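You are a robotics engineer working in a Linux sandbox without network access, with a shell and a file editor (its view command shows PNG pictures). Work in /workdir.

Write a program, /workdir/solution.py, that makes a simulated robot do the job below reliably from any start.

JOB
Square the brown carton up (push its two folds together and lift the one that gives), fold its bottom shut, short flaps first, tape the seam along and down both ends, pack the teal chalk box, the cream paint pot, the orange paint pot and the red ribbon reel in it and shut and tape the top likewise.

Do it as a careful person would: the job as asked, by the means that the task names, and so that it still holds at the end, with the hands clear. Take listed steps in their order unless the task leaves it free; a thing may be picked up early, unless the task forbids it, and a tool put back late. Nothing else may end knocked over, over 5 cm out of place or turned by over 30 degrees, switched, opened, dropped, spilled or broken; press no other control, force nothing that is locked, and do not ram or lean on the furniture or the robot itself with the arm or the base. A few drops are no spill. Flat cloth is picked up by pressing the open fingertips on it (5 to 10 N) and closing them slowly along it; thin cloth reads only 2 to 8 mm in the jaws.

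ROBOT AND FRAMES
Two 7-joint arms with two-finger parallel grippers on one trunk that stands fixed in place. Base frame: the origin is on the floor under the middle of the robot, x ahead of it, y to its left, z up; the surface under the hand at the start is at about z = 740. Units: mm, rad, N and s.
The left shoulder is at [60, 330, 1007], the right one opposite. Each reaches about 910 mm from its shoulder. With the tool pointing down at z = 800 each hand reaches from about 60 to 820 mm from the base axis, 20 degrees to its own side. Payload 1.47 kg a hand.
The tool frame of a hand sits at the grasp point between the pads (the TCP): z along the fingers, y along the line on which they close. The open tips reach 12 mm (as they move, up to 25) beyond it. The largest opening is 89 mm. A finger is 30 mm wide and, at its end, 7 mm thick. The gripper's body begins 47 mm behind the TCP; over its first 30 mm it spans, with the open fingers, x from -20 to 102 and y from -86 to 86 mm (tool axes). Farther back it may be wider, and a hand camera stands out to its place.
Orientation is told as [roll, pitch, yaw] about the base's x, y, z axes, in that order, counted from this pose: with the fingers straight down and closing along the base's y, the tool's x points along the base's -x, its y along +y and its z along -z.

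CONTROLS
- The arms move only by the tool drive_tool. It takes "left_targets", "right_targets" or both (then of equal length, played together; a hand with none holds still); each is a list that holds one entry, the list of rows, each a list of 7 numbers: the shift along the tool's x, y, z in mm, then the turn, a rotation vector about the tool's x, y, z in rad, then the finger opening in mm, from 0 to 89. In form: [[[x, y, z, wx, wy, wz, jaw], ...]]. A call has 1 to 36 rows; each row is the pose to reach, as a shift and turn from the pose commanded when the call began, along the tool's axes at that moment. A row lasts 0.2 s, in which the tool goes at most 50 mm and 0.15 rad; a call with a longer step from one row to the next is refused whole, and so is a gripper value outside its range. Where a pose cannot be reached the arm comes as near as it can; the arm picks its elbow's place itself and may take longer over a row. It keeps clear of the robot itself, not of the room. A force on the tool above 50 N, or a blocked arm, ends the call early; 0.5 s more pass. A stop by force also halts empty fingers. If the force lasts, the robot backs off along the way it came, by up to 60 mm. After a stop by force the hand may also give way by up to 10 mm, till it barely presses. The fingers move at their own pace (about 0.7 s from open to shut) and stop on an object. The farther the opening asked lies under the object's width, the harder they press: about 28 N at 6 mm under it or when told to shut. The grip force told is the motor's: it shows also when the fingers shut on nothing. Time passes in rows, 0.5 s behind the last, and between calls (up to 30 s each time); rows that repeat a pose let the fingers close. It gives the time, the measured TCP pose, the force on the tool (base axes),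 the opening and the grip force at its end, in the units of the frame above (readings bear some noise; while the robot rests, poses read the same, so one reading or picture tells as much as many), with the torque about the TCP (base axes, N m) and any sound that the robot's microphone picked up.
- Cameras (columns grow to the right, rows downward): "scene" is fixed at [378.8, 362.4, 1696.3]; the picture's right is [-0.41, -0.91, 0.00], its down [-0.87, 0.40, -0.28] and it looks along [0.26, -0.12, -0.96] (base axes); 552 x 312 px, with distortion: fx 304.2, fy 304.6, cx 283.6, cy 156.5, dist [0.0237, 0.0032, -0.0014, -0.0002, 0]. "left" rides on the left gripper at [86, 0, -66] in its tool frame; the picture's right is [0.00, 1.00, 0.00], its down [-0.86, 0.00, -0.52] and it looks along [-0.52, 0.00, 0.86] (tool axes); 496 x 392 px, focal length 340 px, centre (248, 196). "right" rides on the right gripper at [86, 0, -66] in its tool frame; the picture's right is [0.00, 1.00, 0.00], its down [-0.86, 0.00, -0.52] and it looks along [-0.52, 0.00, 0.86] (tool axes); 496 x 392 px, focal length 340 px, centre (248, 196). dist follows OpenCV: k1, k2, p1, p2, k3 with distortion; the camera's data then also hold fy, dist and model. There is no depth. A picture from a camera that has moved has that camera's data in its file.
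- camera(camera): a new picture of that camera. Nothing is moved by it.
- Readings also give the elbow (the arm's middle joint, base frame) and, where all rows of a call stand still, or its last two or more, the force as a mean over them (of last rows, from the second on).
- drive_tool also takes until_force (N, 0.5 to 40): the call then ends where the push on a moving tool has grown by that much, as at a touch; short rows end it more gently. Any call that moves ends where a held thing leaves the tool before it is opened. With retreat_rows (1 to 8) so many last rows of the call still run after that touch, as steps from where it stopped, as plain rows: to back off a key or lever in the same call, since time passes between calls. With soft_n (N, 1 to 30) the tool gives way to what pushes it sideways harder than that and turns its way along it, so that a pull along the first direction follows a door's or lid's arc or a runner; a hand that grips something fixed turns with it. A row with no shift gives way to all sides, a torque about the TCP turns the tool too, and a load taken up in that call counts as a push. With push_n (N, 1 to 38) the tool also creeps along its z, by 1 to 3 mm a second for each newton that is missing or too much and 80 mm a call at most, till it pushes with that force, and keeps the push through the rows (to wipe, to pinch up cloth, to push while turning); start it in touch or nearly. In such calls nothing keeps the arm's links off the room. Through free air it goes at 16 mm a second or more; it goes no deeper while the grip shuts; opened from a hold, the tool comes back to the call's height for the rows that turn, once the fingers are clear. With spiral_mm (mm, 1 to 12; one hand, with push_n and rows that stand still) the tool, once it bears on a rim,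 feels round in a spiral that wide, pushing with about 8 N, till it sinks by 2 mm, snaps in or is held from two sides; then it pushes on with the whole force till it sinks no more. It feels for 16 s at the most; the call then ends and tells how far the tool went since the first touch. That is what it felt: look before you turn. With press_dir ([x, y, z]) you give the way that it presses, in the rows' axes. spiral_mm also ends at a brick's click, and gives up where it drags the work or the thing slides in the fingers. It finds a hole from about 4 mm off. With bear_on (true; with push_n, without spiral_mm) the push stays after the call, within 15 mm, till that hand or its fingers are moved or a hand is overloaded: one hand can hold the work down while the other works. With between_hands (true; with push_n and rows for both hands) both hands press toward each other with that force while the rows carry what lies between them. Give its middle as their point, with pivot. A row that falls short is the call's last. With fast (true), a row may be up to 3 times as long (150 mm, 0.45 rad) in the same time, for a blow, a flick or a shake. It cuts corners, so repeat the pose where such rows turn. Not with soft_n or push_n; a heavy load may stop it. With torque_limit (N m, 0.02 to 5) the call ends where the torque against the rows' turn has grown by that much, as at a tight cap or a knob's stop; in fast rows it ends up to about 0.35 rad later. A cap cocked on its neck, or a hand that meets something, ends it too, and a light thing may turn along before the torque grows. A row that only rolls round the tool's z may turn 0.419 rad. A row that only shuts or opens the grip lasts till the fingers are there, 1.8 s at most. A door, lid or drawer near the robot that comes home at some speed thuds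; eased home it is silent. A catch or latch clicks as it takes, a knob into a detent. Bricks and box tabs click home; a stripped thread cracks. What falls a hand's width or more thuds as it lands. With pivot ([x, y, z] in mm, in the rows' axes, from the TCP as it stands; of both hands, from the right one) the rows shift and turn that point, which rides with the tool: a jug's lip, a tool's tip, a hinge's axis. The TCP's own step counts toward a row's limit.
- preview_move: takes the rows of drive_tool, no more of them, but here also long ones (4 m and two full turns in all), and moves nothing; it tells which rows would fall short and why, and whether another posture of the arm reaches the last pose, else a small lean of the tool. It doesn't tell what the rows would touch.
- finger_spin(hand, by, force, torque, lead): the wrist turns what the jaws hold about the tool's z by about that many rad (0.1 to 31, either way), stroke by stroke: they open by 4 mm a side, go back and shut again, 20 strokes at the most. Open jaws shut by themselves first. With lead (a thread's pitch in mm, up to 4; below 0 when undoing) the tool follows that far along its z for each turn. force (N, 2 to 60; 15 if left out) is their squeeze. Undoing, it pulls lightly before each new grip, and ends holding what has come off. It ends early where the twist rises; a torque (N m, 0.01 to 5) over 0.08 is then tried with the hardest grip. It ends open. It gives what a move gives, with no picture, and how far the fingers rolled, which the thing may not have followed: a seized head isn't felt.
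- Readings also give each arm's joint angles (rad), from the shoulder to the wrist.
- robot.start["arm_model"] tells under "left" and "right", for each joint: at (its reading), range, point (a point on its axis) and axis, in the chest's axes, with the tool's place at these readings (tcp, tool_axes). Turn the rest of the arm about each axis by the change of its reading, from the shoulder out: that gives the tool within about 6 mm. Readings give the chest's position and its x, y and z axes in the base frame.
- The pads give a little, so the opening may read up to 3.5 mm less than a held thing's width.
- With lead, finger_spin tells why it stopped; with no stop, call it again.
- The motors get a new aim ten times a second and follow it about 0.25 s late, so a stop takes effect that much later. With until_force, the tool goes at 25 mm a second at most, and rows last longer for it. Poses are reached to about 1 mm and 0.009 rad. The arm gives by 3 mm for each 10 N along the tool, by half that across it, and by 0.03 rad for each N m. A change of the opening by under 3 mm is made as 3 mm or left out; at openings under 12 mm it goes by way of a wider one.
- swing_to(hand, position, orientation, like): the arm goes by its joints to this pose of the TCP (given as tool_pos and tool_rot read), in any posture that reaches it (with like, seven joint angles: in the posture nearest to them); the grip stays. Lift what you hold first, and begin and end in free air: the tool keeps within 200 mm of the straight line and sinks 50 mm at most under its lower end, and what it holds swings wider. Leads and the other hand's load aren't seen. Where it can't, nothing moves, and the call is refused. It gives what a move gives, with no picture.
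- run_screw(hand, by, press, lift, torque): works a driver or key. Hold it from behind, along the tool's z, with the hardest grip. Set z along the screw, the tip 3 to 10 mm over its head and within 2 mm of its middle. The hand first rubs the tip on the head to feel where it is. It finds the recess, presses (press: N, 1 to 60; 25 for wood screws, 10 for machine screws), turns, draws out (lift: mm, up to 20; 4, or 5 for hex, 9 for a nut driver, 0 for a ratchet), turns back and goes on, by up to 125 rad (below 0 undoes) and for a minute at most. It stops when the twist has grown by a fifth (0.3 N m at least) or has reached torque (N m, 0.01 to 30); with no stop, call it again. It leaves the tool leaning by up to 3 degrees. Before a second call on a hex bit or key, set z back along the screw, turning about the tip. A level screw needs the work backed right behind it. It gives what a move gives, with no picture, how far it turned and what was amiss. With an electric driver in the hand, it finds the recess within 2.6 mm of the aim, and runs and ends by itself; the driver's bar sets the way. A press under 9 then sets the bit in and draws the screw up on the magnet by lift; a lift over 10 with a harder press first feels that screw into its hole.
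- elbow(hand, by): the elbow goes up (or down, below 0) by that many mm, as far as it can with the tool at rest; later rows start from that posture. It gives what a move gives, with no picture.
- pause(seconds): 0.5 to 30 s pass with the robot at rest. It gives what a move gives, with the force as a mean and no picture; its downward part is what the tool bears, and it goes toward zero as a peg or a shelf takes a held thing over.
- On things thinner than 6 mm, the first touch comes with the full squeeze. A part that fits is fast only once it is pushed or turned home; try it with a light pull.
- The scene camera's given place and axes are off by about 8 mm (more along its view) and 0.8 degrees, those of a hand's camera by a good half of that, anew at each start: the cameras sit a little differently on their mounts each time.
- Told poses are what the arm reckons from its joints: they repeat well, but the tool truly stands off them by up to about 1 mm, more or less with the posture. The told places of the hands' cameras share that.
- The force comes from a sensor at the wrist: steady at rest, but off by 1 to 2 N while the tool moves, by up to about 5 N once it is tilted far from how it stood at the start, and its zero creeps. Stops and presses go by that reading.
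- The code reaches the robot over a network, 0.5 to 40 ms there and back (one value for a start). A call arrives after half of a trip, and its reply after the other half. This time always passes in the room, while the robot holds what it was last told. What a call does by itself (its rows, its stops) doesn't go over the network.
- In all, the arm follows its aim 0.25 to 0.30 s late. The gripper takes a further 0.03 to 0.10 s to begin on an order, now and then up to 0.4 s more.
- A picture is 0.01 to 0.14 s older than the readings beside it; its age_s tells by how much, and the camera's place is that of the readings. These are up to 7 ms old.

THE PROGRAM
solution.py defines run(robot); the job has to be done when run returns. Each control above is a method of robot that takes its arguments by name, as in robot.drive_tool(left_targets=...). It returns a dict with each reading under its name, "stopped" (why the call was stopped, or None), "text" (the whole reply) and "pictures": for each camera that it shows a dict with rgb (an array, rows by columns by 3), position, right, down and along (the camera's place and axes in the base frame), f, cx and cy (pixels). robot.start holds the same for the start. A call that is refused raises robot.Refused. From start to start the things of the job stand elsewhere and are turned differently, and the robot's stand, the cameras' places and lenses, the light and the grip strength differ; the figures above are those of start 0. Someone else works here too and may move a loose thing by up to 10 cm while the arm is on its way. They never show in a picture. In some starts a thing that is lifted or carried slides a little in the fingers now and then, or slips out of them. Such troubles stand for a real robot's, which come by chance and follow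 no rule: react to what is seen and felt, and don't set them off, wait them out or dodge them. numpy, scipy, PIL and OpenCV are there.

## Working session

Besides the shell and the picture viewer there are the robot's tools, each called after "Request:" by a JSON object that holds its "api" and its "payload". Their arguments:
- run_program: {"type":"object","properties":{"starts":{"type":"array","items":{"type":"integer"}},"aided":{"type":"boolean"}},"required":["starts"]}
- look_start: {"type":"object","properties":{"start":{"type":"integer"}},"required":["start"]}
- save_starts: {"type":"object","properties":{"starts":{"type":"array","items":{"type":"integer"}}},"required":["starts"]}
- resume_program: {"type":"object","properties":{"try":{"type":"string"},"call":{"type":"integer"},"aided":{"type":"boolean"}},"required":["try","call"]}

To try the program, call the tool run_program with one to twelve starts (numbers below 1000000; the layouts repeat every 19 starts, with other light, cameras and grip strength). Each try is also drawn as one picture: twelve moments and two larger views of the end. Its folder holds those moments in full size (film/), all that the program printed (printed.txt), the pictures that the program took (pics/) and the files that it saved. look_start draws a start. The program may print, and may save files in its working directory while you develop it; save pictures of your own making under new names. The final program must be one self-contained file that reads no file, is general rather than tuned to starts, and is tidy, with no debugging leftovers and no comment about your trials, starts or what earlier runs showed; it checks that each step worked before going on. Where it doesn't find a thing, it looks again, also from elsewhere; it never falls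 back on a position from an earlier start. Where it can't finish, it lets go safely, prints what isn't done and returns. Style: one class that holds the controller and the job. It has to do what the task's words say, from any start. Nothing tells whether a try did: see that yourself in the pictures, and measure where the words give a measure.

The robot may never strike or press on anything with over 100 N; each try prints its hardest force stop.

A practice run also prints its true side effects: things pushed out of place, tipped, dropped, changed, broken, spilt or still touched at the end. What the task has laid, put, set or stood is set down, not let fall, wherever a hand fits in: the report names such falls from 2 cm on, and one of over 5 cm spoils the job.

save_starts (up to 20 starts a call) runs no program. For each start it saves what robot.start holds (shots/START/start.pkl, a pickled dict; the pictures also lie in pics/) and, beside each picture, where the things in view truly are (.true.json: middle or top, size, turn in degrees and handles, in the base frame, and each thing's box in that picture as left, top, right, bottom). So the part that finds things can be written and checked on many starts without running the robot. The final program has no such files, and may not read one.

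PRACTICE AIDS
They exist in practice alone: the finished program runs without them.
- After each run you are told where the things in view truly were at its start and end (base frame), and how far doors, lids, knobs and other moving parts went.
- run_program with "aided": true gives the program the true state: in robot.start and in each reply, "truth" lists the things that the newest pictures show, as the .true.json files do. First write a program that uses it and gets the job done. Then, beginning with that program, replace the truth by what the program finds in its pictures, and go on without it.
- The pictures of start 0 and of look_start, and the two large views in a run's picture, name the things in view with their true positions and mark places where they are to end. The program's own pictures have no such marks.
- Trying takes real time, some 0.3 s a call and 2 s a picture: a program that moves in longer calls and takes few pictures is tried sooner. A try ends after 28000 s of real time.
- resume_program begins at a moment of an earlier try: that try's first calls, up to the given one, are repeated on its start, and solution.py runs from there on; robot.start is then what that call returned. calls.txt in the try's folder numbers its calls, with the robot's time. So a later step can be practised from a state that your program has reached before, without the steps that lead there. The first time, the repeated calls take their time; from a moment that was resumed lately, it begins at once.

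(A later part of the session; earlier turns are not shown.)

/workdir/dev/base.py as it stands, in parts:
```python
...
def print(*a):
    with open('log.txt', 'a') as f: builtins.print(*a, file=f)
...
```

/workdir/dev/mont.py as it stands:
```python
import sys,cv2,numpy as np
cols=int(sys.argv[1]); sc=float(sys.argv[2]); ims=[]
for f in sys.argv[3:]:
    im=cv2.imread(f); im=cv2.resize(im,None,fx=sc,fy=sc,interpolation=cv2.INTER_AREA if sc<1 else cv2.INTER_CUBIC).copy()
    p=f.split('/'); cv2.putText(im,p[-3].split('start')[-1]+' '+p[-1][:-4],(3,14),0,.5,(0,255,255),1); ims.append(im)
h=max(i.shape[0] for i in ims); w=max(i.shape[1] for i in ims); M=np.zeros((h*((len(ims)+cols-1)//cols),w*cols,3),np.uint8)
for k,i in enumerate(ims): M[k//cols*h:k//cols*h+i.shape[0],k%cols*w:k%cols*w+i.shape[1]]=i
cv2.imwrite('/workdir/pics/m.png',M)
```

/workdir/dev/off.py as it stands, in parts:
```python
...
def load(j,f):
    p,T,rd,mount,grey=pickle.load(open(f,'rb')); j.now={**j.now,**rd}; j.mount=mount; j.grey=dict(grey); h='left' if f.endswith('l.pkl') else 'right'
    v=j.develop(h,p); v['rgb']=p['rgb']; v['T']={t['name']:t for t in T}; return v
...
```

Request:
{"api": "run_program", "payload": {"starts": [110,111,112,113,114,115,116,117,118,121]}}

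```text
start 110: the program ran to its end; ended at 1011 s after 410 calls; force stops 0; side effects: none; picture: runs/103_start110/film.png
truly, at the start (base frame, mm): brown carton middle [557.0, 173.0, 742.0], turned -110.0 degrees; teal chalk box middle [396.0, 341.0, 752.0], turned 107.0 degrees; brown carton inside top [517.0, 187.0, 818.0], turned -110.0 degrees; cream paint pot middle [457.0, 469.0, 767.0], turned 103.0 degrees; orange paint pot middle [552.0, 428.0, 767.0], turned 108.0 degrees; red ribbon reel middle [724.0, 413.0, 755.0], turned -141.0 degrees; brown carton back wall middle [506.0, 32.0, 751.0], turned to 178.0 degrees (shut 90.0, open 0.0); brown carton back top flap middle [587.0, 3.0, 751.0], turned to 0.0 degrees (shut 90.0, open 0.0); brown carton back bottom flap middle [425.0, 61.0, 751.0], turned to 0.0 degrees (shut 90.0, open 0.0); brown carton front top flap middle [638.0, 144.0, 742.0], turned to 0.0 degrees (shut 90.0, open 0.0); red tape gun middle [598.0, -231.0, 769.0], turned 5.0 degrees; brown carton left top flap middle [646.0, 178.0, 748.0], turned to 0.0 degrees (shut 90.0, open 0.0); brown carton left wall middle [569.0, 206.0, 748.0], turned to 2.0 degrees (shut 90.0, open 0.0); brown carton front bottom flap middle [475.0, 202.0, 742.0], turned to 0.0 degrees (shut 90.0, open 0.0); brown carton left bottom flap middle [491.0, 234.0, 748.0], turned to 0.0 degrees (shut 90.0, open 0.0); carton leaflet middle [849.0, 90.0, 873.0], turned -91.0 degrees
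truly, at the end (base frame, mm): brown carton middle [499.0, -30.0, 790.0], turned 166.0 degrees; brown carton right top flap middle [446.0, 63.0, 834.0], turned to 90.0 degrees (shut 90.0, open 0.0); brown carton back top flap middle [527.0, 82.0, 838.0], turned to 90.3 degrees (shut 90.0, open 0.0); brown carton right wall middle [409.0, 72.0, 790.0], turned to 89.8 degrees (shut 90.0, open 0.0); brown carton back wall middle [536.0, 119.0, 790.0], turned to 90.2 degrees (shut 90.0, open 0.0); red rose pick middle [475.0, -457.0, 777.0], turned -27.0 degrees; brown carton front top flap middle [508.0, 7.0, 838.0], turned to 90.2 degrees (shut 90.0, open 0.0); orange pumpkin pick middle [550.0, -458.0, 782.0], turned -121.0 degrees; brown carton left top flap middle [589.0, 26.0, 834.0], turned to 90.0 degrees (shut 90.0, open 0.0); orange pumpkin pick middle [478.0, -530.0, 782.0], turned 20.0 degrees; red tape gun middle [602.0, -236.0, 769.0], turned 5.0 degrees; yellow taper candle middle [622.0, -458.0, 807.0], turned -90.0 degrees; green hydrangea pick middle [550.0, -530.0, 783.0], turned 67.0 degrees
truly, parts that move: brown carton back wall turns from 90 (shut) to 0 (open) degrees: 178 at the start, 45 to 178 on the way, 90.2 at the end; brown carton back top flap turns from 90 (shut) to 0 (open) degrees: 0 at the start, 0 to 90.3 on the way, 90.3 at the end; brown carton back bottom flap turns from 90 (shut) to 0 (open) degrees: 0 at the start, 0 to 90.3 on the way, 90 at the end; brown carton front top flap turns from 90 (shut) to 0 (open) degrees: 0 at the start, -2.8 to 90.3 on the way, 90.2 at the end; brown carton left top flap turns from 90 (shut) to 0 (open) degrees: 0 at the start, 0 to 90.9 on the way, 90 at the end; brown carton left wall turns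 from 90 (shut) to 0 (open) degrees: 2 at the start, 2 to 135 on the way, 89.8 at the end; brown carton front bottom flap turns from 90 (shut) to 0 (open) degrees: 0 at the start, 0 to 90.3 on the way, 90 at the end; brown carton left bottom flap turns from 90 (shut) to 0 (open) degrees: 0 at the start, 0 to 91.2 on the way, 89.7 at the end

start 111: the program ran to its end; ended at 1474 s after 647 calls; force stops 0; side effects: none; picture: runs/103_start111/film.png
truly, at the start (base frame, mm): brown carton middle [485.0, 150.0, 742.0], turned -90.0 degrees; teal chalk box middle [566.0, 488.0, 752.0], turned -26.0 degrees; brown carton inside top [443.0, 150.0, 818.0], turned -90.0 degrees; cream paint pot middle [349.0, 390.0, 767.0], turned -175.0 degrees; orange paint pot middle [674.0, 435.0, 767.0], turned -33.0 degrees; red ribbon reel middle [712.0, 340.0, 755.0], turned -7.0 degrees; brown carton back bottom flap middle [399.0, 0.0, 751.0], turned to 0.0 degrees (shut 90.0, open 0.0); brown carton back wall middle [485.0, 0.0, 751.0], turned to 178.0 degrees (shut 90.0, open 0.0); brown carton front bottom flap middle [399.0, 150.0, 742.0], turned to 0.0 degrees (shut 90.0, open 0.0); brown carton left bottom flap middle [403.0, 185.0, 748.0], turned to 0.0 degrees (shut 90.0, open 0.0); brown carton back top flap middle [571.0, 0.0, 751.0], turned to 0.0 degrees (shut 90.0, open 0.0); brown carton left wall middle [485.0, 185.0, 748.0], turned to 2.0 degrees (shut 90.0, open 0.0); brown carton front top flap middle [571.0, 150.0, 742.0], turned to 0.0 degrees (shut 90.0, open 0.0); brown carton left top flap middle [567.0, 185.0, 748.0], turned to 0.0 degrees (shut 90.0, open 0.0); red tape gun middle [519.0, -246.0, 769.0], turned 10.0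 degrees
truly, at the end (base frame, mm): brown carton middle [453.0, -17.0, 790.0], turned 166.0 degrees; brown carton back top flap middle [480.0, 96.0, 838.0], turned to 90.3 degrees (shut 90.0, open 0.0); brown carton right top flap middle [400.0, 75.0, 834.0], turned to 90.0 degrees (shut 90.0, open 0.0); brown carton back wall middle [489.0, 133.0, 790.0], turned to 90.1 degrees (shut 90.0, open 0.0); brown carton right wall middle [363.0, 84.0, 790.0], turned to 89.9 degrees (shut 90.0, open 0.0); brown carton front top flap middle [462.0, 20.0, 838.0], turned to 90.2 degrees (shut 90.0, open 0.0); red rose pick middle [475.0, -457.0, 777.0], turned -27.0 degrees; red tape gun middle [519.0, -257.0, 769.0], turned 9.0 degrees; brown carton left top flap middle [543.0, 41.0, 834.0], turned to 90.0 degrees (shut 90.0, open 0.0); orange pumpkin pick middle [550.0, -458.0, 782.0], turned -121.0 degrees; orange pumpkin pick middle [478.0, -530.0, 782.0], turned 20.0 degrees; yellow taper candle middle [622.0, -458.0, 807.0], turned -90.0 degrees; green hydrangea pick middle [550.0, -530.0, 783.0], turned 67.0 degrees
truly, parts that move: brown carton back bottom flap turns from 90 (shut) to 0 (open) degrees: 0 at the start, 0 to 90.3 on the way, 90 at the end; brown carton back wall turns from 90 (shut) to 0 (open) degrees: 178 at the start, 45 to 178 on the way, 90.1 at the end; brown carton front bottom flap turns from 90 (shut) to 0 (open) degrees: 0 at the start, -0.9 to 90.3 on the way, 90 at the end; brown carton left bottom flap turns from 90 (shut) to 0 (open) degrees: 0 at the start, 0 to 90 on the way, 89.7 at the end; brown carton back top flap turns from 90 (shut) to 0 (open) degrees: 0 at the start, -0.5 to 90.3 on the way, 90.3 at the end; brown carton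 left wall turns from 90 (shut) to 0 (open) degrees: 2 at the start, 2 to 135 on the way, 89.9 at the end; brown carton front top flap turns from 90 (shut) to 0 (open) degrees: 0 at the start, -1.5 to 90.3 on the way, 90.2 at the end; brown carton left top flap turns from 90 (shut) to 0 (open) degrees: 0 at the start, 0 to 90.9 on the way, 90 at the end

start 112: the program ran to its end; ended at 1296 s after 539 calls; force stops 0; side effects: none; picture: runs/103_start112/film.png
truly, at the start (base frame, mm): brown carton middle [622.0, 97.0, 742.0], turned -91.0 degrees; teal chalk box middle [451.0, 262.0, 752.0], turned 90.0 degrees; brown carton inside top [580.0, 98.0, 819.0], turned -91.0 degrees; cream paint pot middle [804.0, 307.0, 767.0], turned -110.0 degrees; orange paint pot middle [450.0, 367.0, 767.0], turned 104.0 degrees; red ribbon reel middle [635.0, 312.0, 755.0], turned -96.0 degrees; brown carton back bottom flap middle [532.0, -51.0, 751.0], turned to 0.0 degrees (shut 90.0, open 0.0); brown carton left bottom flap middle [540.0, 134.0, 748.0], turned to 0.0 degrees (shut 90.0, open 0.0); brown carton front bottom flap middle [535.0, 99.0, 742.0], turned to -0.0 degrees (shut 90.0, open 0.0); brown carton back wall middle [618.0, -53.0, 751.0], turned to 178.0 degrees (shut 90.0, open 0.0); brown carton left wall middle [623.0, 132.0, 748.0], turned to 2.0 degrees (shut 90.0, open 0.0); brown carton left top flap middle [705.0, 130.0, 748.0], turned to 0.0 degrees (shut 90.0, open 0.0); brown carton back top flap middle [704.0, -55.0, 751.0], turned to 0.0 degrees (shut 90.0, open 0.0); brown carton front top flap middle [708.0, 95.0, 742.0], turned to -0.0 degrees (shut 90.0, open 0.0)
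truly, at the end (base frame, mm): brown carton middle [496.0, -29.0, 790.0], turned 166.0 degrees; brown carton right top flap middle [444.0, 63.0, 834.0], turned to 90.0 degrees (shut 90.0, open 0.0); brown carton back top flap middle [525.0, 83.0, 838.0], turned to 90.3 degrees (shut 90.0, open 0.0); brown carton right wall middle [407.0, 73.0, 790.0], turned to 90.1 degrees (shut 90.0, open 0.0); brown carton back wall middle [534.0, 120.0, 790.0], turned to 89.9 degrees (shut 90.0, open 0.0); brown carton front top flap middle [506.0, 8.0, 838.0], turned to 90.3 degrees (shut 90.0, open 0.0); brown carton left top flap middle [587.0, 27.0, 834.0], turned to 90.0 degrees (shut 90.0, open 0.0); red tape gun middle [624.0, -276.0, 769.0], turned 18.0 degrees; red rose pick middle [575.0, -507.0, 777.0], turned -27.0 degrees
truly, parts that move: brown carton back bottom flap turns from 90 (shut) to 0 (open) degrees: 0 at the start, 0 to 90.3 on the way, 90 at the end; brown carton left bottom flap turns from 90 (shut) to 0 (open) degrees: 0 at the start, 0 to 91.2 on the way, 89.7 at the end; brown carton front bottom flap turns from 90 (shut) to 0 (open) degrees: -0 at the start, -0 to 90.3 on the way, 90 at the end; brown carton back wall turns from 90 (shut) to 0 (open) degrees: 178 at the start, 45.2 to 178 on the way, 89.9 at the end; brown carton left wall turns from 90 (shut) to 0 (open) degrees: 2 at the start, 2 to 134.8 on the way, 90.1 at the end; brown carton left top flap turns from 90 (shut) to 0 (open) degrees: 0 at the start, 0 to 90.6 on the way, 90 at the end; brown carton back top flap turns from 90 (shut) to 0 (open) degrees: 0 at the start, 0 to 90.3 on the way, 90.3 at the end; brown carton front top flap turns from 90 (shut) to 0 (open) degrees: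 -0 at the start, -1 to 90.3 on the way, 90.3 at the end

start 113: the program ran to its end; ended at 1013 s after 425 calls; force stops 0; side effects: none; picture: runs/103_start113/film.png
truly, at the start (base frame, mm): brown carton middle [508.0, 186.0, 742.0], turned -85.0 degrees; teal chalk box middle [629.0, 416.0, 752.0], turned -108.0 degrees; brown carton inside top [466.0, 182.0, 818.0], turned -85.0 degrees; cream paint pot middle [440.0, 359.0, 767.0], turned 104.0 degrees; orange paint pot middle [446.0, 533.0, 767.0], turned 25.0 degrees; red ribbon reel middle [528.0, 463.0, 755.0], turned -174.0 degrees; brown carton back bottom flap middle [435.0, 28.0, 751.0], turned to 0.0 degrees (shut 90.0, open 0.0); brown carton back wall middle [521.0, 36.0, 751.0], turned to 178.0 degrees (shut 90.0, open 0.0); red tape gun middle [487.0, -146.0, 769.0], turned 12.0 degrees; brown carton back top flap middle [607.0, 44.0, 751.0], turned to 0.0 degrees (shut 90.0, open 0.0); brown carton front bottom flap middle [422.0, 178.0, 742.0], turned to 0.0 degrees (shut 90.0, open 0.0); brown carton left bottom flap middle [423.0, 213.0, 748.0], turned to 0.0 degrees (shut 90.0, open 0.0); brown carton left wall middle [505.0, 221.0, 748.0], turned to 2.0 degrees (shut 90.0, open 0.0); brown carton front top flap middle [594.0, 193.0, 742.0], turned to 0.0 degrees (shut 90.0, open 0.0); brown carton left top flap middle [587.0, 228.0, 748.0], turned to 0.0 degrees (shut 90.0, open 0.0); carton leaflet middle [831.0, 104.0, 873.0], turned -91.0 degrees
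truly, at the end (base frame, mm): brown carton middle [430.0, 43.0, 790.0], turned 170.0 degrees; brown carton back top flap middle [450.0, 157.0, 838.0], turned to 90.3 degrees (shut 90.0, open 0.0); brown carton right top flap middle [370.0, 131.0, 834.0], turned to 90.0 degrees (shut 90.0, open 0.0); brown carton front top flap middle [437.0, 81.0, 838.0], turned to 90.2 degrees (shut 90.0, open 0.0); brown carton back wall middle [456.0, 194.0, 790.0], turned to 90.0 degrees (shut 90.0, open 0.0); brown carton left top flap middle [516.0, 107.0, 834.0], turned to 90.0 degrees (shut 90.0, open 0.0); brown carton right wall middle [333.0, 137.0, 790.0], turned to 90.0 degrees (shut 90.0, open 0.0); red rose pick middle [475.0, -407.0, 777.0], turned -27.0 degrees; orange pumpkin pick middle [550.0, -408.0, 782.0], turned -121.0 degrees; brown carton left wall middle [553.0, 100.0, 790.0], turned to 90.0 degrees (shut 90.0, open 0.0); orange pumpkin pick middle [478.0, -480.0, 782.0], turned 20.0 degrees; red tape gun middle [490.0, -149.0, 769.0], turned 11.0 degrees; green hydrangea pick middle [550.0, -480.0, 783.0], turned 67.0 degrees; yellow taper candle middle [622.0, -408.0, 807.0], turned -90.0 degrees; white rose pick middle [480.0, -552.0, 777.0], turned -168.0 degrees; brass candle cup middle [400.0, -535.0, 757.0], turned -90.0 degrees
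truly, parts that move: brown carton back bottom flap turns from 90 (shut) to 0 (open) degrees: 0 at the start, 0 to 90.3 on the way, 90 at the end; brown carton back wall turns from 90 (shut) to 0 (open) degrees: 178 at the start, 45 to 178 on the way, 90 at the end; brown carton back top flap turns from 90 (shut) to 0 (open) degrees: 0 at the start, -0.7 to 90.3 on the way, 90.3 at the end; brown carton front bottom flap turns from 90 (shut) to 0 (open) degrees: 0 at the start, -1.4 to 90.3 on the way, 90 at the end; brown carton left bottom flap turns from 90 (shut) to 0 (open) degrees: 0 at the start, 0 to 92 on the way, 89.7 at the end; brown carton left wall turns from 90 (shut) to 0 (open) degrees: 2 at the start, 2 to 135 on the way, 90 at the end; brown carton front top flap turns from 90 (shut) to 0 (open) degrees: 0 at the start, -2.8 to 90.3 on the way, 90.2 at the end; brown carton left top flap turns from 90 (shut) to 0 (open) degrees: 0 at the start, 0 to 91 on the way, 90 at the end

start 114: the program ran to its end; ended at 1247 s after 525 calls; force stops 0; side effects: none; picture: runs/103_start114/film.png
truly, at the start (base frame, mm): brown carton middle [608.0, 136.0, 742.0], turned -73.0 degrees; teal chalk box middle [623.0, 425.0, 752.0], turned 69.0 degrees; brown carton inside top [567.0, 124.0, 818.0], turned -73.0 degrees; cream paint pot middle [721.0, 465.0, 767.0], turned -11.0 degrees; orange paint pot middle [546.0, 306.0, 767.0], turned -108.0 degrees; red ribbon reel middle [827.0, 406.0, 755.0], turned 65.0 degrees; brown carton back bottom flap middle [569.0, -33.0, 751.0], turned to 0.0 degrees (shut 90.0, open 0.0); brown carton front bottom flap middle [525.0, 111.0, 742.0], turned to 0.0 degrees (shut 90.0,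 open 0.0); brown carton left bottom flap middle [519.0, 146.0, 748.0], turned to 0.0 degrees (shut 90.0, open 0.0); brown carton back wall middle [652.0, -7.0, 751.0], turned to 178.0 degrees (shut 90.0, open 0.0); brown carton left wall middle [597.0, 170.0, 748.0], turned to 2.0 degrees (shut 90.0, open 0.0); brown carton back top flap middle [734.0, 18.0, 751.0], turned to 0.0 degrees (shut 90.0, open 0.0); brown carton front top flap middle [690.0, 161.0, 742.0], turned to 0.0 degrees (shut 90.0, open 0.0); red tape gun middle [603.0, -267.0, 769.0], turned 34.0 degrees; brown carton left top flap middle [676.0, 194.0, 748.0], turned to 0.0 degrees (shut 90.0, open 0.0)
truly, at the end (base frame, mm): brown carton middle [494.0, -31.0, 790.0], turned 166.0 degrees; brown carton right top flap middle [441.0, 61.0, 834.0], turned to 90.0 degrees (shut 90.0, open 0.0); brown carton back top flap middle [522.0, 81.0, 838.0], turned to 90.3 degrees (shut 90.0, open 0.0); brown carton right wall middle [404.0, 70.0, 790.0], turned to 89.8 degrees (shut 90.0, open 0.0); brown carton back wall middle [531.0, 118.0, 790.0], turned to 90.2 degrees (shut 90.0, open 0.0); brown carton front top flap middle [503.0, 6.0, 838.0], turned to 90.2 degrees (shut 90.0, open 0.0); brown carton left top flap middle [584.0, 26.0, 834.0], turned to 90.0 degrees (shut 90.0, open 0.0); red rose pick middle [575.0, -457.0, 777.0], turned -27.0 degrees; red tape gun middle [624.0, -267.0, 769.0], turned 31.0 degrees; orange pumpkin pick middle [578.0, -530.0, 782.0], turned 20.0 degrees; orange pumpkin pick middle [650.0, -458.0, 782.0], turned -121.0 degrees
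truly, parts that move: brown carton back bottom flap turns from 90 (shut) to 0 (open) degrees: 0 at the start, 0 to 90.3 on the way, 90 at the end; brown carton front bottom flap turns from 90 (shut) to 0 (open) degrees: 0 at the start, -1.5 to 90.3 on the way, 90 at the end; brown carton left bottom flap turns from 90 (shut) to 0 (open) degrees: 0 at the start, 0 to 92 on the way, 89.7 at the end; brown carton back wall turns from 90 (shut) to 0 (open) degrees: 178 at the start, 45 to 178 on the way, 90.2 at the end; brown carton left wall turns from 90 (shut) to 0 (open) degrees: 2 at the start, 2 to 135 on the way, 89.8 at the end; brown carton back top flap turns from 90 (shut) to 0 (open) degrees: 0 at the start, 0 to 90.3 on the way, 90.3 at the end; brown carton front top flap turns from 90 (shut) to 0 (open) degrees: 0 at the start, -3 to 90.3 on the way, 90.2 at the end; brown carton left top flap turns from 90 (shut) to 0 (open) degrees: 0 at the start, 0 to 90.8 on the way, 90 at the end

start 115: the program ran to its end; ended at 976 s after 405 calls; force stops 0; side effects: none; picture: runs/103_start115/film.png
truly, at the start (base frame, mm): brown carton middle [499.0, 70.0, 742.0], turned -95.0 degrees; teal chalk box middle [579.0, 355.0, 752.0], turned 55.0 degrees; brown carton inside top [457.0, 73.0, 819.0], turned -95.0 degrees; cream paint pot middle [490.0, 285.0, 767.0], turned 79.0 degrees; orange paint pot middle [388.0, 333.0, 767.0], turned 154.0 degrees; red ribbon reel middle [592.0, 251.0, 755.0], turned 109.0 degrees; brown carton back wall middle [487.0, -80.0, 751.0], turned to 178.0 degrees (shut 90.0, open 0.0); brown carton back bottom flap middle [401.0, -73.0, 751.0], turned to 0.0 degrees (shut 90.0, open 0.0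); brown carton left wall middle [502.0, 105.0, 748.0], turned to 2.0 degrees (shut 90.0, open 0.0); brown carton front bottom flap middle [413.0, 76.0, 742.0], turned to -0.0 degrees (shut 90.0, open 0.0); brown carton left bottom flap middle [420.0, 111.0, 748.0], turned to 0.0 degrees (shut 90.0, open 0.0); brown carton right wall middle [484.0, -115.0, 744.0], turned to 2.0 degrees (shut 90.0, open 0.0); brown carton back top flap middle [573.0, -87.0, 751.0], turned to 0.0 degrees (shut 90.0, open 0.0); brown carton right bottom flap middle [402.0, -108.0, 744.0], turned to -0.0 degrees (shut 90.0, open 0.0); brown carton front top flap middle [585.0, 63.0, 742.0], turned to -0.0 degrees (shut 90.0, open 0.0); brown carton left top flap middle [584.0, 98.0, 748.0], turned to 0.0 degrees (shut 90.0, open 0.0)
truly, at the end (base frame, mm): brown carton middle [423.0, 16.0, 790.0], turned 166.0 degrees; brown carton back top flap middle [451.0, 128.0, 838.0], turned to 90.3 degrees (shut 90.0, open 0.0); brown carton right top flap middle [370.0, 108.0, 834.0], turned to 90.0 degrees (shut 90.0, open 0.0); brown carton back wall middle [460.0, 165.0, 790.0], turned to 90.0 degrees (shut 90.0, open 0.0); brown carton front top flap middle [432.0, 53.0, 838.0], turned to 90.2 degrees (shut 90.0, open 0.0); brown carton right wall middle [333.0, 118.0, 790.0], turned to 90.0 degrees (shut 90.0, open 0.0); red tape gun middle [463.0, -305.0, 769.0], turned 13.0 degrees; red rose pick middle [425.0, -507.0, 777.0], turned -27.0 degrees; orange pumpkin pick middle [500.0, -508.0, 782.0], turned -121.0 degrees; yellow taper candle middle [572.0, -508.0, 807.0], turned -90.0 degrees; orange pumpkin pick middle [428.0, -580.0, 782.0], turned 20.0 degrees; green hydrangea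 pick middle [500.0, -580.0, 783.0], turned 67.0 degrees
truly, parts that move: brown carton back wall turns from 90 (shut) to 0 (open) degrees: 178 at the start, 45 to 178 on the way, 90 at the end; brown carton back bottom flap turns from 90 (shut) to 0 (open) degrees: 0 at the start, 0 to 90.3 on the way, 90 at the end; brown carton left wall turns from 90 (shut) to 0 (open) degrees: 2 at the start, 2 to 135 on the way, 90 at the end; brown carton front bottom flap turns from 90 (shut) to 0 (open) degrees: -0 at the start, -0.7 to 90.3 on the way, 90 at the end; brown carton left bottom flap turns from 90 (shut) to 0 (open) degrees: 0 at the start, 0 to 91.2 on the way, 89.7 at the end; brown carton right wall turns from 90 (shut) to 0 (open) degrees: 2 at the start, 2 to 135 on the way, 90 at the end; brown carton back top flap turns from 90 (shut) to 0 (open) degrees: 0 at the start, -0.2 to 90.3 on the way, 90.3 at the end; brown carton right bottom flap turns from 90 (shut) to 0 (open) degrees: -0 at the start, -0 to 92.6 on the way, 89.7 at the end

start 116: the program ran to its end; ended at 990 s after 404 calls; force stops 0; side effects: none; picture: runs/103_start116/film.png
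truly, at the start (base frame, mm): brown carton middle [534.0, 191.0, 742.0], turned -115.0 degrees; teal chalk box middle [580.0, 453.0, 752.0], turned 9.0 degrees; brown carton inside top [496.0, 209.0, 818.0], turned -115.0 degrees; cream paint pot middle [467.0, 432.0, 767.0], turned 45.0 degrees; orange paint pot middle [436.0, 521.0, 767.0], turned -61.0 degrees; red ribbon reel middle [688.0, 488.0, 755.0], turned 72.0 degrees; brown carton back top flap middle [550.0, 19.0, 751.0], turned to 0.0 degrees (shut 90.0, open 0.0); brown carton back wall middle [471.0, 55.0, 751.0], turned to 178.0 degrees (shut 90.0, open 0.0); brown carton back bottom flap middle [393.0, 91.0, 751.0], turned to 0.0 degrees (shut 90.0, open 0.0); brown carton front top flap middle [612.0, 155.0, 742.0], turned to 0.0 degrees (shut 90.0, open 0.0); brown carton left top flap middle [623.0, 189.0, 748.0], turned to 0.0 degrees (shut 90.0, open 0.0); red tape gun middle [497.0, -228.0, 769.0], turned 13.0 degrees; brown carton left wall middle [548.0, 223.0, 748.0], turned to 2.0 degrees (shut 90.0, open 0.0); carton leaflet middle [820.0, 85.0, 873.0], turned -78.0 degrees; brown carton front bottom flap middle [455.0, 227.0, 742.0], turned to 0.0 degrees (shut 90.0, open 0.0); brown carton left bottom flap middle [474.0, 258.0, 748.0], turned to 0.0 degrees (shut 90.0, open 0.0)
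truly, at the end (base frame, mm): brown carton middle [439.0, -15.0, 790.0], turned 166.0 degrees; brown carton back top flap middle [468.0, 97.0, 838.0], turned to 90.3 degrees (shut 90.0, open 0.0); brown carton right top flap middle [386.0, 77.0, 834.0], turned to 90.0 degrees (shut 90.0, open 0.0); brown carton back wall middle [477.0, 134.0, 790.0], turned to 90.0 degrees (shut 90.0, open 0.0); red rose pick middle [475.0, -407.0, 777.0], turned -27.0 degrees; brown carton front top flap middle [448.0, 22.0, 838.0], turned to 90.2 degrees (shut 90.0, open 0.0); brown carton right wall middle [349.0, 86.0, 790.0], turned to 90.0 degrees (shut 90.0, open 0.0); red tape gun middle [496.0, -231.0, 769.0], turned 12.0 degrees; brown carton left top flap middle [529.0, 41.0, 834.0], turned to 90.0 degrees (shut 90.0, open 0.0); orange pumpkin pick middle [550.0, -408.0, 782.0], turned -121.0 degrees; orange pumpkin pick middle [478.0, -480.0, 782.0], turned 20.0 degrees; green hydrangea pick middle [550.0, -480.0, 783.0], turned 67.0 degrees; yellow taper candle middle [622.0, -408.0, 807.0], turned -90.0 degrees; white rose pick middle [480.0, -552.0, 777.0], turned -168.0 degrees; brass candle cup middle [400.0, -535.0, 757.0], turned -90.0 degrees; little chalk sign middle [621.0, -480.0, 782.0], turned -90.0 degrees
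truly, parts that move: brown carton back top flap turns from 90 (shut) to 0 (open) degrees: 0 at the start, -0.4 to 90.3 on the way, 90.3 at the end; brown carton back wall turns from 90 (shut) to 0 (open) degrees: 178 at the start, 45 to 178 on the way, 90 at the end; brown carton back bottom flap turns from 90 (shut) to 0 (open) degrees: 0 at the start, 0 to 90.3 on the way, 90 at the end; brown carton front top flap turns from 90 (shut) to 0 (open) degrees: 0 at the start, -2.1 to 90.3 on the way, 90.2 at the end; brown carton left top flap turns from 90 (shut) to 0 (open) degrees: 0 at the start, 0 to 91.5 on the way, 90 at the end; brown carton left wall turns from 90 (shut) to 0 (open) degrees: 2 at the start, 2 to 135 on the way, 90 at the end; brown carton front bottom flap turns from 90 (shut) to 0 (open) degrees: 0 at the start, -0.5 to 90.3 on the way, 90 at the end; brown carton left bottom flap turns from 90 (shut) to 0 (open) degrees: 0 at the start, 0 to 90 on the way, 89.7 at the end

start 117: the program ran to its end; ended at 1237 s after 514 calls; force stops 0; side effects: none; picture: runs/103_start117/film.png
truly, at the start (base frame, mm): teal chalk box middle [585.0, 427.0, 752.0], turned 61.0 degrees; brown carton inside top [568.0, 120.0, 819.0], turned -166.0 degrees; cream paint pot middle [346.0, 259.0, 767.0], turned 24.0 degrees; orange paint pot middle [693.0, 366.0, 767.0], turned 165.0 degrees; red ribbon reel middle [492.0, 366.0, 755.0], turned 3.0 degrees; brown carton back top flap middle [454.0, -42.0, 751.0], turned to 0.0 degrees (shut 90.0, open 0.0); brown carton right top flap middle [419.0, -46.0, 744.0], turned to -0.0 degrees (shut 90.0, open 0.0); brown carton back wall middle [433.0, 42.0, 751.0], turned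 to 178.0 degrees (shut 90.0, open 0.0); brown carton right wall middle [399.0, 33.0, 744.0], turned to 2.0 degrees (shut 90.0, open 0.0); brown carton right bottom flap middle [378.0, 113.0, 744.0], turned to -0.0 degrees (shut 90.0, open 0.0); brown carton back bottom flap middle [411.0, 126.0, 751.0], turned to 0.0 degrees (shut 90.0, open 0.0); brown carton front top flap middle [599.0, -4.0, 742.0], turned to -0.0 degrees (shut 90.0, open 0.0); brown carton left top flap middle [633.0, 8.0, 748.0], turned to 0.0 degrees (shut 90.0, open 0.0); brown carton left wall middle [612.0, 88.0, 748.0], turned to 2.0 degrees (shut 90.0, open 0.0); brown carton front bottom flap middle [557.0, 163.0, 742.0], turned to -0.0 degrees (shut 90.0, open 0.0); red tape gun middle [519.0, -296.0, 769.0], turned 10.0 degrees
truly, at the end (base frame, mm): brown carton middle [468.0, -17.0, 790.0], turned 165.0 degrees; brown carton right top flap middle [416.0, 76.0, 834.0], turned to 90.0 degrees (shut 90.0, open 0.0); brown carton back top flap middle [497.0, 95.0, 838.0], turned to 90.3 degrees (shut 90.0, open 0.0); brown carton back wall middle [506.0, 132.0, 790.0], turned to 90.2 degrees (shut 90.0, open 0.0); brown carton right wall middle [379.0, 86.0, 790.0], turned to 89.8 degrees (shut 90.0, open 0.0); brown carton front top flap middle [478.0, 20.0, 838.0], turned to 90.2 degrees (shut 90.0, open 0.0); red tape gun middle [522.0, -300.0, 769.0], turned 11.0 degrees; brown carton left top flap middle [558.0, 39.0, 834.0], turned to 90.0 degrees (shut 90.0, open 0.0); red rose pick middle [475.0, -507.0, 777.0], turned -27.0 degrees; orange pumpkin pick middle [550.0, -508.0, 782.0], turned -121.0 degrees; orange pumpkin pick middle [478.0, -580.0, 782.0], turned 20.0 degrees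; yellow taper candle middle [622.0, -508.0, 807.0], turned -90.0 degrees
truly, parts that move: brown carton back top flap turns from 90 (shut) to 0 (open) degrees: 0 at the start, -0.5 to 90.3 on the way, 90.3 at the end; brown carton right top flap turns from 90 (shut) to 0 (open) degrees: -0 at the start, -0.1 to 90 on the way, 90 at the end; brown carton back wall turns from 90 (shut) to 0 (open) degrees: 178 at the start, 45.2 to 178 on the way, 90.2 at the end; brown carton right wall turns from 90 (shut) to 0 (open) degrees: 2 at the start, 2 to 90.3 on the way, 89.8 at the end; brown carton right bottom flap turns from 90 (shut) to 0 (open) degrees: -0 at the start, -0 to 92.2 on the way, 89.7 at the end; brown carton back bottom flap turns from 90 (shut) to 0 (open) degrees: 0 at the start, 0 to 90.3 on the way, 90 at the end; brown carton front top flap turns from 90 (shut) to 0 (open) degrees: -0 at the start, -2.5 to 90.3 on the way, 90.2 at the end; brown carton left top flap turns from 90 (shut) to 0 (open) degrees: 0 at the start, 0 to 90.9 on the way, 90 at the end

start 118: the program ran to its end; ended at 981 s after 411 calls; force stops 0; side effects: none; picture: runs/103_start118/film.png
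truly, at the start (base frame, mm): brown carton middle [496.0, 42.0, 742.0], turned -127.0 degrees; teal chalk box middle [490.0, 272.0, 752.0], turned -6.0 degrees; brown carton inside top [462.0, 67.0, 819.0], turned -127.0 degrees; cream paint pot middle [356.0, 326.0, 767.0], turned -21.0 degrees; orange paint pot middle [438.0, 367.0, 767.0], turned -102.0 degrees; red ribbon reel middle [629.0, 275.0, 755.0], turned 124.0 degrees; brown carton back wall middle [406.0, -78.0, 751.0], turned to 178.0 degrees (shut 90.0, open 0.0); brown carton back top flap middle [474.0, -130.0, 751.0], turned to 0.0 degrees (shut 90.0, open 0.0); brown carton back bottom flap middle [337.0, -26.0, 751.0], turned to 0.0 degrees (shut 90.0, open 0.0); brown carton front top flap middle [565.0, -11.0, 742.0], turned to -0.0 degrees (shut 90.0, open 0.0); brown carton left wall middle [517.0, 70.0, 748.0], turned to 2.0 degrees (shut 90.0, open 0.0); brown carton left top flap middle [583.0, 20.0, 748.0], turned to 0.0 degrees (shut 90.0, open 0.0); brown carton front bottom flap middle [427.0, 94.0, 742.0], turned to -0.0 degrees (shut 90.0, open 0.0); brown carton left bottom flap middle [451.0, 119.0, 748.0], turned to 0.0 degrees (shut 90.0, open 0.0); red tape gun middle [536.0, -307.0, 769.0], turned 0.0 degrees; carton leaflet middle [845.0, 18.0, 873.0], turned -97.0 degrees
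truly, at the end (base frame, mm): brown carton middle [483.0, -31.0, 790.0], turned 165.0 degrees; brown carton right top flap middle [431.0, 62.0, 834.0], turned to 90.0 degrees (shut 90.0, open 0.0); brown carton back top flap middle [512.0, 81.0, 838.0], turned to 90.3 degrees (shut 90.0, open 0.0); brown carton back wall middle [521.0, 118.0, 790.0], turned to 90.2 degrees (shut 90.0, open 0.0); brown carton right wall middle [394.0, 72.0, 790.0], turned to 89.8 degrees (shut 90.0, open 0.0); brown carton front top flap middle [492.0, 6.0, 838.0], turned to 90.2 degrees (shut 90.0, open 0.0); red tape gun middle [536.0, -309.0, 769.0], turned -1.0 degrees; brown carton left top flap middle [573.0, 25.0, 834.0], turned to 90.0 degrees (shut 90.0, open 0.0); red rose pick middle [475.0, -507.0, 777.0], turned -27.0 degrees; orange pumpkin pick middle [550.0, -508.0, 782.0], turned -121.0 degrees; orange pumpkin pick middle [478.0, -580.0, 782.0], turned 20.0 degrees
truly, parts that move: brown carton back wall turns from 90 (shut) to 0 (open) degrees: 178 at the start, 45 to 178 on the way, 90.2 at the end; brown carton back top flap turns from 90 (shut) to 0 (open) degrees: 0 at the start, -0.2 to 90.3 on the way, 90.3 at the end; brown carton back bottom flap turns from 90 (shut) to 0 (open) degrees: 0 at the start, 0 to 90.3 on the way, 90 at the end; brown carton front top flap turns from 90 (shut) to 0 (open) degrees: -0 at the start, -1.7 to 90.3 on the way, 90.2 at the end; brown carton left wall turns from 90 (shut) to 0 (open) degrees: 2 at the start, 2 to 135 on the way, 89.8 at the end; brown carton left top flap turns from 90 (shut) to 0 (open) degrees: 0 at the start, 0 to 90.9 on the way, 90 at the end; brown carton front bottom flap turns from 90 (shut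) to 0 (open) degrees: -0 at the start, -1 to 90.3 on the way, 90 at the end; brown carton left bottom flap turns from 90 (shut) to 0 (open) degrees: 0 at the start, 0 to 91.4 on the way, 89.7 at the end

start 121: the program ran to its end; ended at 1031 s after 432 calls; force stops 0; side effects: none; picture: runs/103_start121/film.png
truly, at the start (base frame, mm): brown carton middle [597.0, 123.0, 742.0], turned -65.0 degrees; teal chalk box middle [709.0, 372.0, 752.0], turned 17.0 degrees; brown carton inside top [558.0, 106.0, 818.0], turned -65.0 degrees; cream paint pot middle [572.0, 372.0, 767.0], turned 65.0 degrees; orange paint pot middle [621.0, 454.0, 767.0], turned 97.0 degrees; red ribbon reel middle [763.0, 468.0, 755.0], turned -59.0 degrees; brown carton back bottom flap middle [581.0, -49.0, 751.0], turned to 0.0 degrees (shut 90.0, open 0.0); brown carton front bottom flap middle [518.0, 87.0, 742.0], turned to 0.0 degrees (shut 90.0, open 0.0); brown carton back wall middle [659.0, -13.0, 751.0], turned to 178.0 degrees (shut 90.0, open 0.0); brown carton left bottom flap middle [507.0, 121.0, 748.0], turned to 0.0 degrees (shut 90.0, open 0.0); brown carton left wall middle [582.0, 155.0, 748.0], turned to 2.0 degrees (shut 90.0, open 0.0); brown carton back top flap middle [738.0, 23.0, 751.0], turned to 0.0 degrees (shut 90.0, open 0.0); brown carton front top flap middle [675.0, 159.0, 742.0], turned to 0.0 degrees (shut 90.0, open 0.0); brown carton left top flap middle [657.0, 190.0, 748.0], turned to 0.0 degrees (shut 90.0, open 0.0); red tape gun middle [712.0, -234.0, 769.0], turned 5.0 degrees
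truly, at the end (base frame, mm): brown carton middle [536.0, -1.0, 790.0], turned 170.0 degrees; brown carton right top flap middle [477.0, 87.0, 834.0], turned to 90.0 degrees (shut 90.0, open 0.0); brown carton back top flap middle [557.0, 112.0, 838.0], turned to 90.3 degrees (shut 90.0, open 0.0); brown carton right wall middle [440.0, 94.0, 790.0], turned to 89.9 degrees (shut 90.0, open 0.0); brown carton back wall middle [563.0, 150.0, 790.0], turned to 90.1 degrees (shut 90.0, open 0.0); brown carton front top flap middle [543.0, 36.0, 838.0], turned to 90.2 degrees (shut 90.0, open 0.0); brown carton left top flap middle [622.0, 61.0, 834.0], turned to 90.0 degrees (shut 90.0, open 0.0); red rose pick middle [625.0, -457.0, 777.0], turned -27.0 degrees
truly, parts that move: brown carton back bottom flap turns from 90 (shut) to 0 (open) degrees: 0 at the start, 0 to 90.3 on the way, 90 at the end; brown carton front bottom flap turns from 90 (shut) to 0 (open) degrees: 0 at the start, -1.5 to 90.3 on the way, 90 at the end; brown carton back wall turns from 90 (shut) to 0 (open) degrees: 178 at the start, 45.3 to 178 on the way, 90.1 at the end; brown carton left bottom flap turns from 90 (shut) to 0 (open) degrees: 0 at the start, 0 to 91.6 on the way, 89.7 at the end; brown carton left wall turns from 90 (shut) to 0 (open) degrees: 2 at the start, 2 to 134.7 on the way, 89.9 at the end; brown carton back top flap turns from 90 (shut) to 0 (open) degrees: 0 at the start, -0.4 to 90.3 on the way, 90.3 at the end; brown carton front top flap turns from 90 (shut) to 0 (open) degrees: 0 at the start, -2.3 to 90.3 on the way, 90.2 at the end; brown carton left top flap turns from 90 (shut) to 0 (open) degrees: 0 at the start, 0 to 91.3 on the way, 90 at the end
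```

```bash
cd /workdir && cmp solution.py keep/solution_v103.py && cat runs/103_start*/printed.txt | wc -c && cat > dev/ver.py <<'P'
import sys,glob,json,cv2,numpy as np
# per try: the last look into the packed carton and the last two pictures
run=sys.argv[1]; out=[]
for d in sorted(glob.glob(f'/workdir/runs/{run}_start*')):
    P=sorted(glob.glob(d+'/pics/*.png')); last=None
    for f in P:
        if 'left' in f:
            c=json.load(open(f[:-4]+'.json')); c=c.get('camera',c) if isinstance(c.get('camera'),dict) else c
            al=c.get('along') or c.get('forward'); p=c['position']
            if al[2]<-0.99 and p[1]<135 and abs(p[2]-1140)<8: last=f
    out+=[last]+P[-2:]
print(' '.join(out))
P
head -c 400 runs/103_start110/pics/000_left.json; echo; python3 dev/mont.py 6 0.47 $(python3 dev/ver.py 103)
```

```text
0
{"position": [218.4, 421.6, 1054.9], "right": [0.0013, 1.0, -0.0002], "down": [0.857, -0.0011, 0.5153], "along": [0.5153, -0.0008, -0.857], "f": 339.6, "cx": 248.0, "cy": 196.0, "age_s": 0.042}
```

View /workdir/pics/m.png

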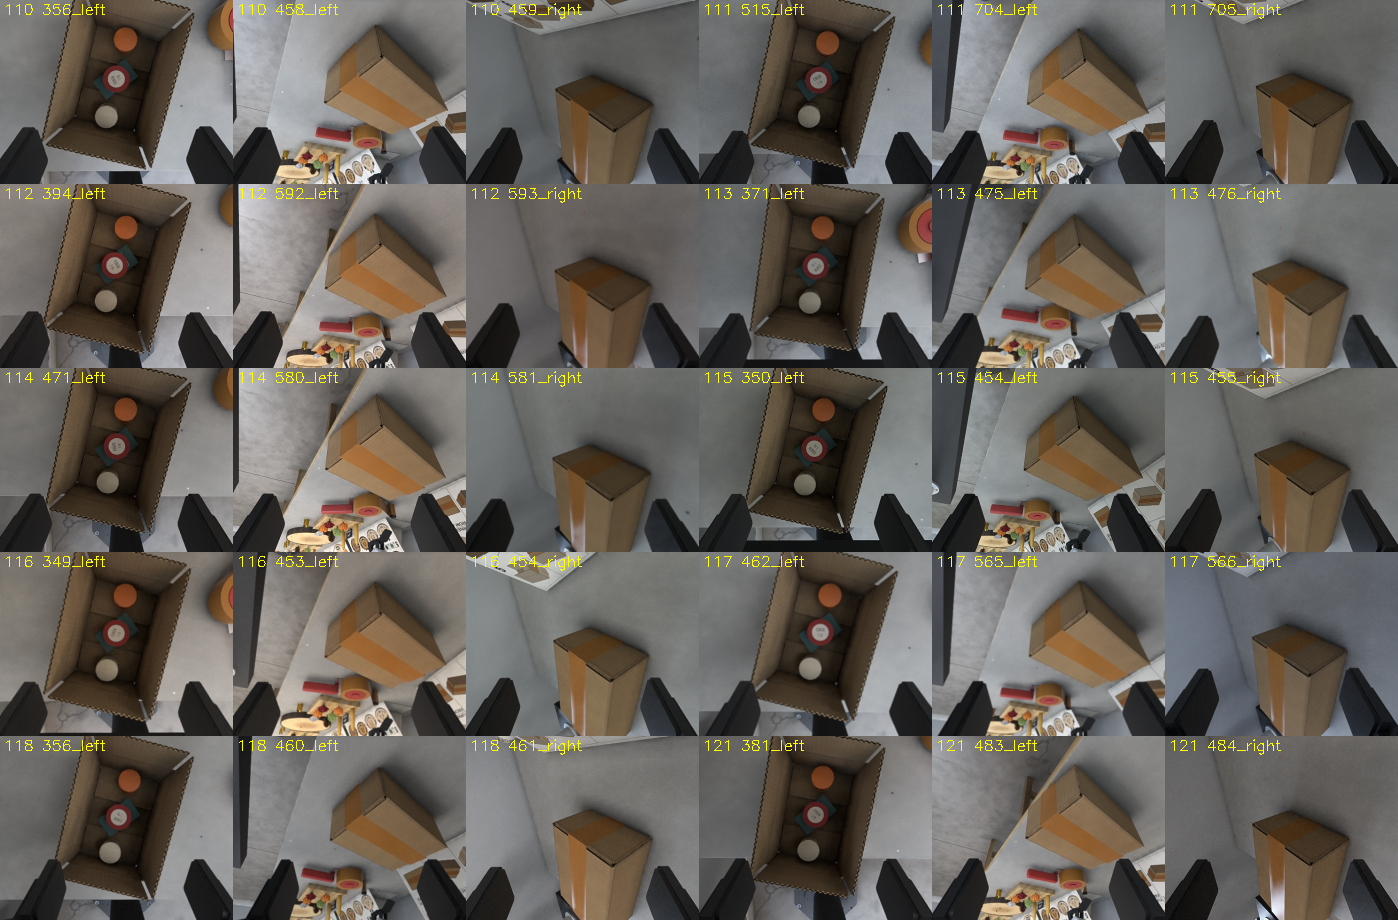

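```bash
cd /workdir; cmp solution.py keep/solution_v103.py && echo same; ls runs | tail -15; for s in 110 111 112 113 114 115 116 117 118 121; do echo $s $(wc -l < runs/103_start$s/calls.txt) $(ls runs/103_start$s/pics | grep -c png); done; head -20 runs/103_start111/calls.txt; cat dev/mont.py
```

```text
same
102_start62
102_start63
102_start64
102_start65
102_start66
103_start110
103_start111
103_start112
103_start113
103_start114
103_start115
103_start116
103_start117
103_start118
103_start121
110 410 84
111 647 149
112 539 112
113 425 88
114 525 112
115 405 84
116 404 84
117 514 107
118 411 86
121 432 89
1 7.8 s drive_tool
2 9.7 s drive_tool
3 9.7 s camera
4 10.9 s swing_to
5 15.0 s drive_tool
6 16.1 s swing_to
7 17.2 s swing_to
8 18.3 s swing_to
9 19.4 s swing_to
10 19.4 s camera
11 24.2 s drive_tool
12 30.7 s drive_tool
13 30.7 s camera
14 34.7 s drive_tool
15 34.7 s camera
16 35.9 s swing_to
17 39.0 s drive_tool
18 39.0 s camera
19 41.8 s drive_tool
20 41.8 s camera
import sys,cv2,numpy as np
cols=int(sys.argv[1]); sc=float(sys.argv[2]); ims=[]
for f in sys.argv[3:]:
    im=cv2.imread(f); im=cv2.resize(im,None,fx=sc,fy=sc,interpolation=cv2.INTER_AREA if sc<1 else cv2.INTER_CUBIC).copy()
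    p=f.split('/'); cv2.putText(im,p[-3].split('start')[-1]+' '+p[-1][:-4],(3,14),0,.5,(0,255,255),1); ims.append(im)
h=max(i.shape[0] for i in ims); w=max(i.shape[1] for i in ims); M=np.zeros((h*((len(ims)+cols-1)//cols),w*cols,3),np.uint8)
for k,i in enumerate(ims): M[k//cols*h:k//cols*h+i.shape[0],k%cols*w:k%cols*w+i.shape[1]]=i
cv2.imwrite('/workdir/pics/m.png',M)
```

```bash
cd /workdir; grep -n "    def " solution.py | sed 's/:    def / /' | cut -c1-110
```

```text
289 __init__(self, robot):
310 pose(self, hand):
314 force(self, hand):
317 width(self, hand):
320 joints(self, hand):
323 sync(self, hands=HANDS):
327 note(self, reply):
335 read_chain(self, model):
344 forward(self, hand, q):
358 jacobian(at, _, points, directions):
361 refine(self, hand, position, rotation, q, third=0.15):
375 inverse(self, hand, position, rotation):
389 within_reach(self, hand, way):
397 twist(self, hand, position, rotation):
404 hand_balls(position, rotation, opening):
417 arm_balls(self, hand, q):
429 gap(balls, blocks):
442 play(self, paths, **options):
478 check_hold(self):
485 is_off(self, hand):
492 way(self, hand, way=None):
499 rows_for(a, b, step, spin):
504 between(a, b, count):
509 move(self, hand, *ways, step=30, spin=0.1, rest=0, **options):
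517 move_both(self, *pairs, step=30, spin=0.1, rest=0, **options):
527 shift(self, hand, by, **options):
530 grip(self, hand, opening):
533 touch(self, hand, by, force):
538 press(self, hand, direction, force, give, zero, most=4.0):
547 flight(self, hand, goal, height, pace):
558:        def crossing(part):
584 fly(self, height=0.0, pace=1.0, **goals):
597 wall_room(self, q):
601 postures(self, hand, position, rotation, q):
614 rehearse(self, hand, chain, rows):
622 best_posture(self, hand, way, q, rows):
642 swing(self, hand, position, rotation, q):
655 set_elbow(self, hand, rows=()):
660 unfold(self, hand, way):
667 unwind(self, hand):
675 ensure(condition, trouble):
681 view(self, hand):
686 develop(self, hand, picture):
707 project(self, view, points):
715 likeness(view, colour):
730 sample(image, pixels, outside=np.nan):
736 covered(self, view, colour, points):
740 outline(self, view, bodies):
763 edges(self, view, bodies, reach):
784 fit(self, shape, guess, spread, views, reaches=(12, 6, 3, 3), calibrate=False):
791:        def misfit(values):
802:        def robust(values):
813 belied(self, bodies, views):
827 search(self, shape, guess, views, span, turns, step=10):
850 steps_across(self, views, middles, runs, normal):
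860 table_front(self, views, inside):
868 table_side(self, views, front):
876 leaflet_foot(self, views, front, y):
890 look(self, height=1080.0, **ways):
895 overhead(self, hand, x, y, distance=420.0):
900 park(self, *hands):
904 locate(self, shape, guesses, spread, views):
914 slot_is_left(self, place, views):
925 map_table(self, views, left):
939 survey(self):
973 patches(self, view, colour):
981 blobs(self, view, colour, height):
990 spot(self, name, views):
1008 spot_gun(self, views):
1013:        def bearings(point, line):
1039 find(self, name):
1051 find_carton(self, shape, *guesses, spread=(15, 15, 6, 4, 10, 5)):
1064 find_carton_afresh(self):
1073 check_carton(self, *hands):
1080 approach(self, height, **ways):
1085 feel_down(self, *pairs):
1089 obstacles(self, *without):
1110 rim_balls(place, length, width):
1117 arm_room(self, hand, way, blocks):
1125 choose(self, options, blocks, enough=18.0):
1141 around(self, name):
1144 point_at(self, hand, name, point, by):
1156 slide(self, hand, name, top, by, depth=20):
1170 fold_ways(values, height=0.0):
1178 side_way(hand, at, half, pitch, tilt=24.0):
1183 place_for_blank(self):
1185:        def option(place):
1204 drag_route(self, goal):
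1206:        def option(pivot):
1213 drag_blank(self, goal):
1218:        def tips(place, heights):
1236 rise(self, by):
1239 take_folds(self):
1258 open_tube(self, left, right, slide):
1263:        def squeezing(angle, preload, tilt, slid):
1279 bend_past_square(self, corner):
1293:        def arc(first, angles):
1303 square_up(self):
1326 place_for_carton(self):
1328:        def option(place):
1347 rows_through(self, ways):
1350 carrying_style(self, hand, stages, half, angle):
1352:        def style(pitch, first, last):
1353:            def way(at, part, gap):
1358:        def merit(ways):
1373 carry(self, start, end, half, height, angle=0, clear=22.0):
1382:        def pairs(first, last, squeeze=0.0):
1385:        def distance(pair):
1411 find_carried(self, shape, values):
1417 stand_up(self):
1428 bring_to_station(self):
1442 turn_over(self):
1452 fold_flaps(self):
1457:        def far_short(fold, lever, off=0.0, lift=0.0):
1464:        def near_short(fold, lever, off=0.0, lift=0.0):
1468:        def right_edge(fold, sunk=0.0):
1474:        def right_long(fold, lever, off=0.0, lift=0.0):
1477:        def left_long(fold, lever, off=0.0, lift=0.0):
1502 shut(self):
1510 hold_flaps(self):
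1515:        def closing(fold):
1528 gun_ways(self, slid=0.0):
1543 measure_seat(self):
1547:        def hub(values):
1559 take_gun(self):
1586 put_gun_back(self):
1597 gun_goal(self):
1601 flip_gun(self, lean):
1606:        def pitched(x, pitch, leaning, clear=6.0):
1626 drag_gun(self, swing, twist, lean):
1635:        def option(pivot):
1651 towards_room(self, point):
1655 upset_gun(self):
1665 shove_gun(self):
1672 regrip_gun(self, flip):
1708 fetch_gun(self):
1725 seam(self):
1729 roller_way(self, s, h, slope, aside=0.0):
1734 lay_tape(self):
1738:        def roll(*stages, step=8, spin=0.08, **options):
1744:        def wall_press(side, h, slope, s, give):
1781 withdraw_gun(self):
1797 is_taped(self):
1809 tape(self):
1835 grip_height(self, name):
1839 packing_way(self, name, slot, place, floor=FLOOR):
1846 grasps(self, name, slot, place, step):
1853 draw_in(self, name, slot):
1864 pick(self, name, slot):
1891 set_down(self, way, higher=0.0):
1897 release(self, opening):
1902 contents(self):
1912 put_in(self, name, contents):
1916:        def filling(slot):
1929 pack(self):
1943 let_go(self):
1955 attempt(self, step):
1967 work(self):
```

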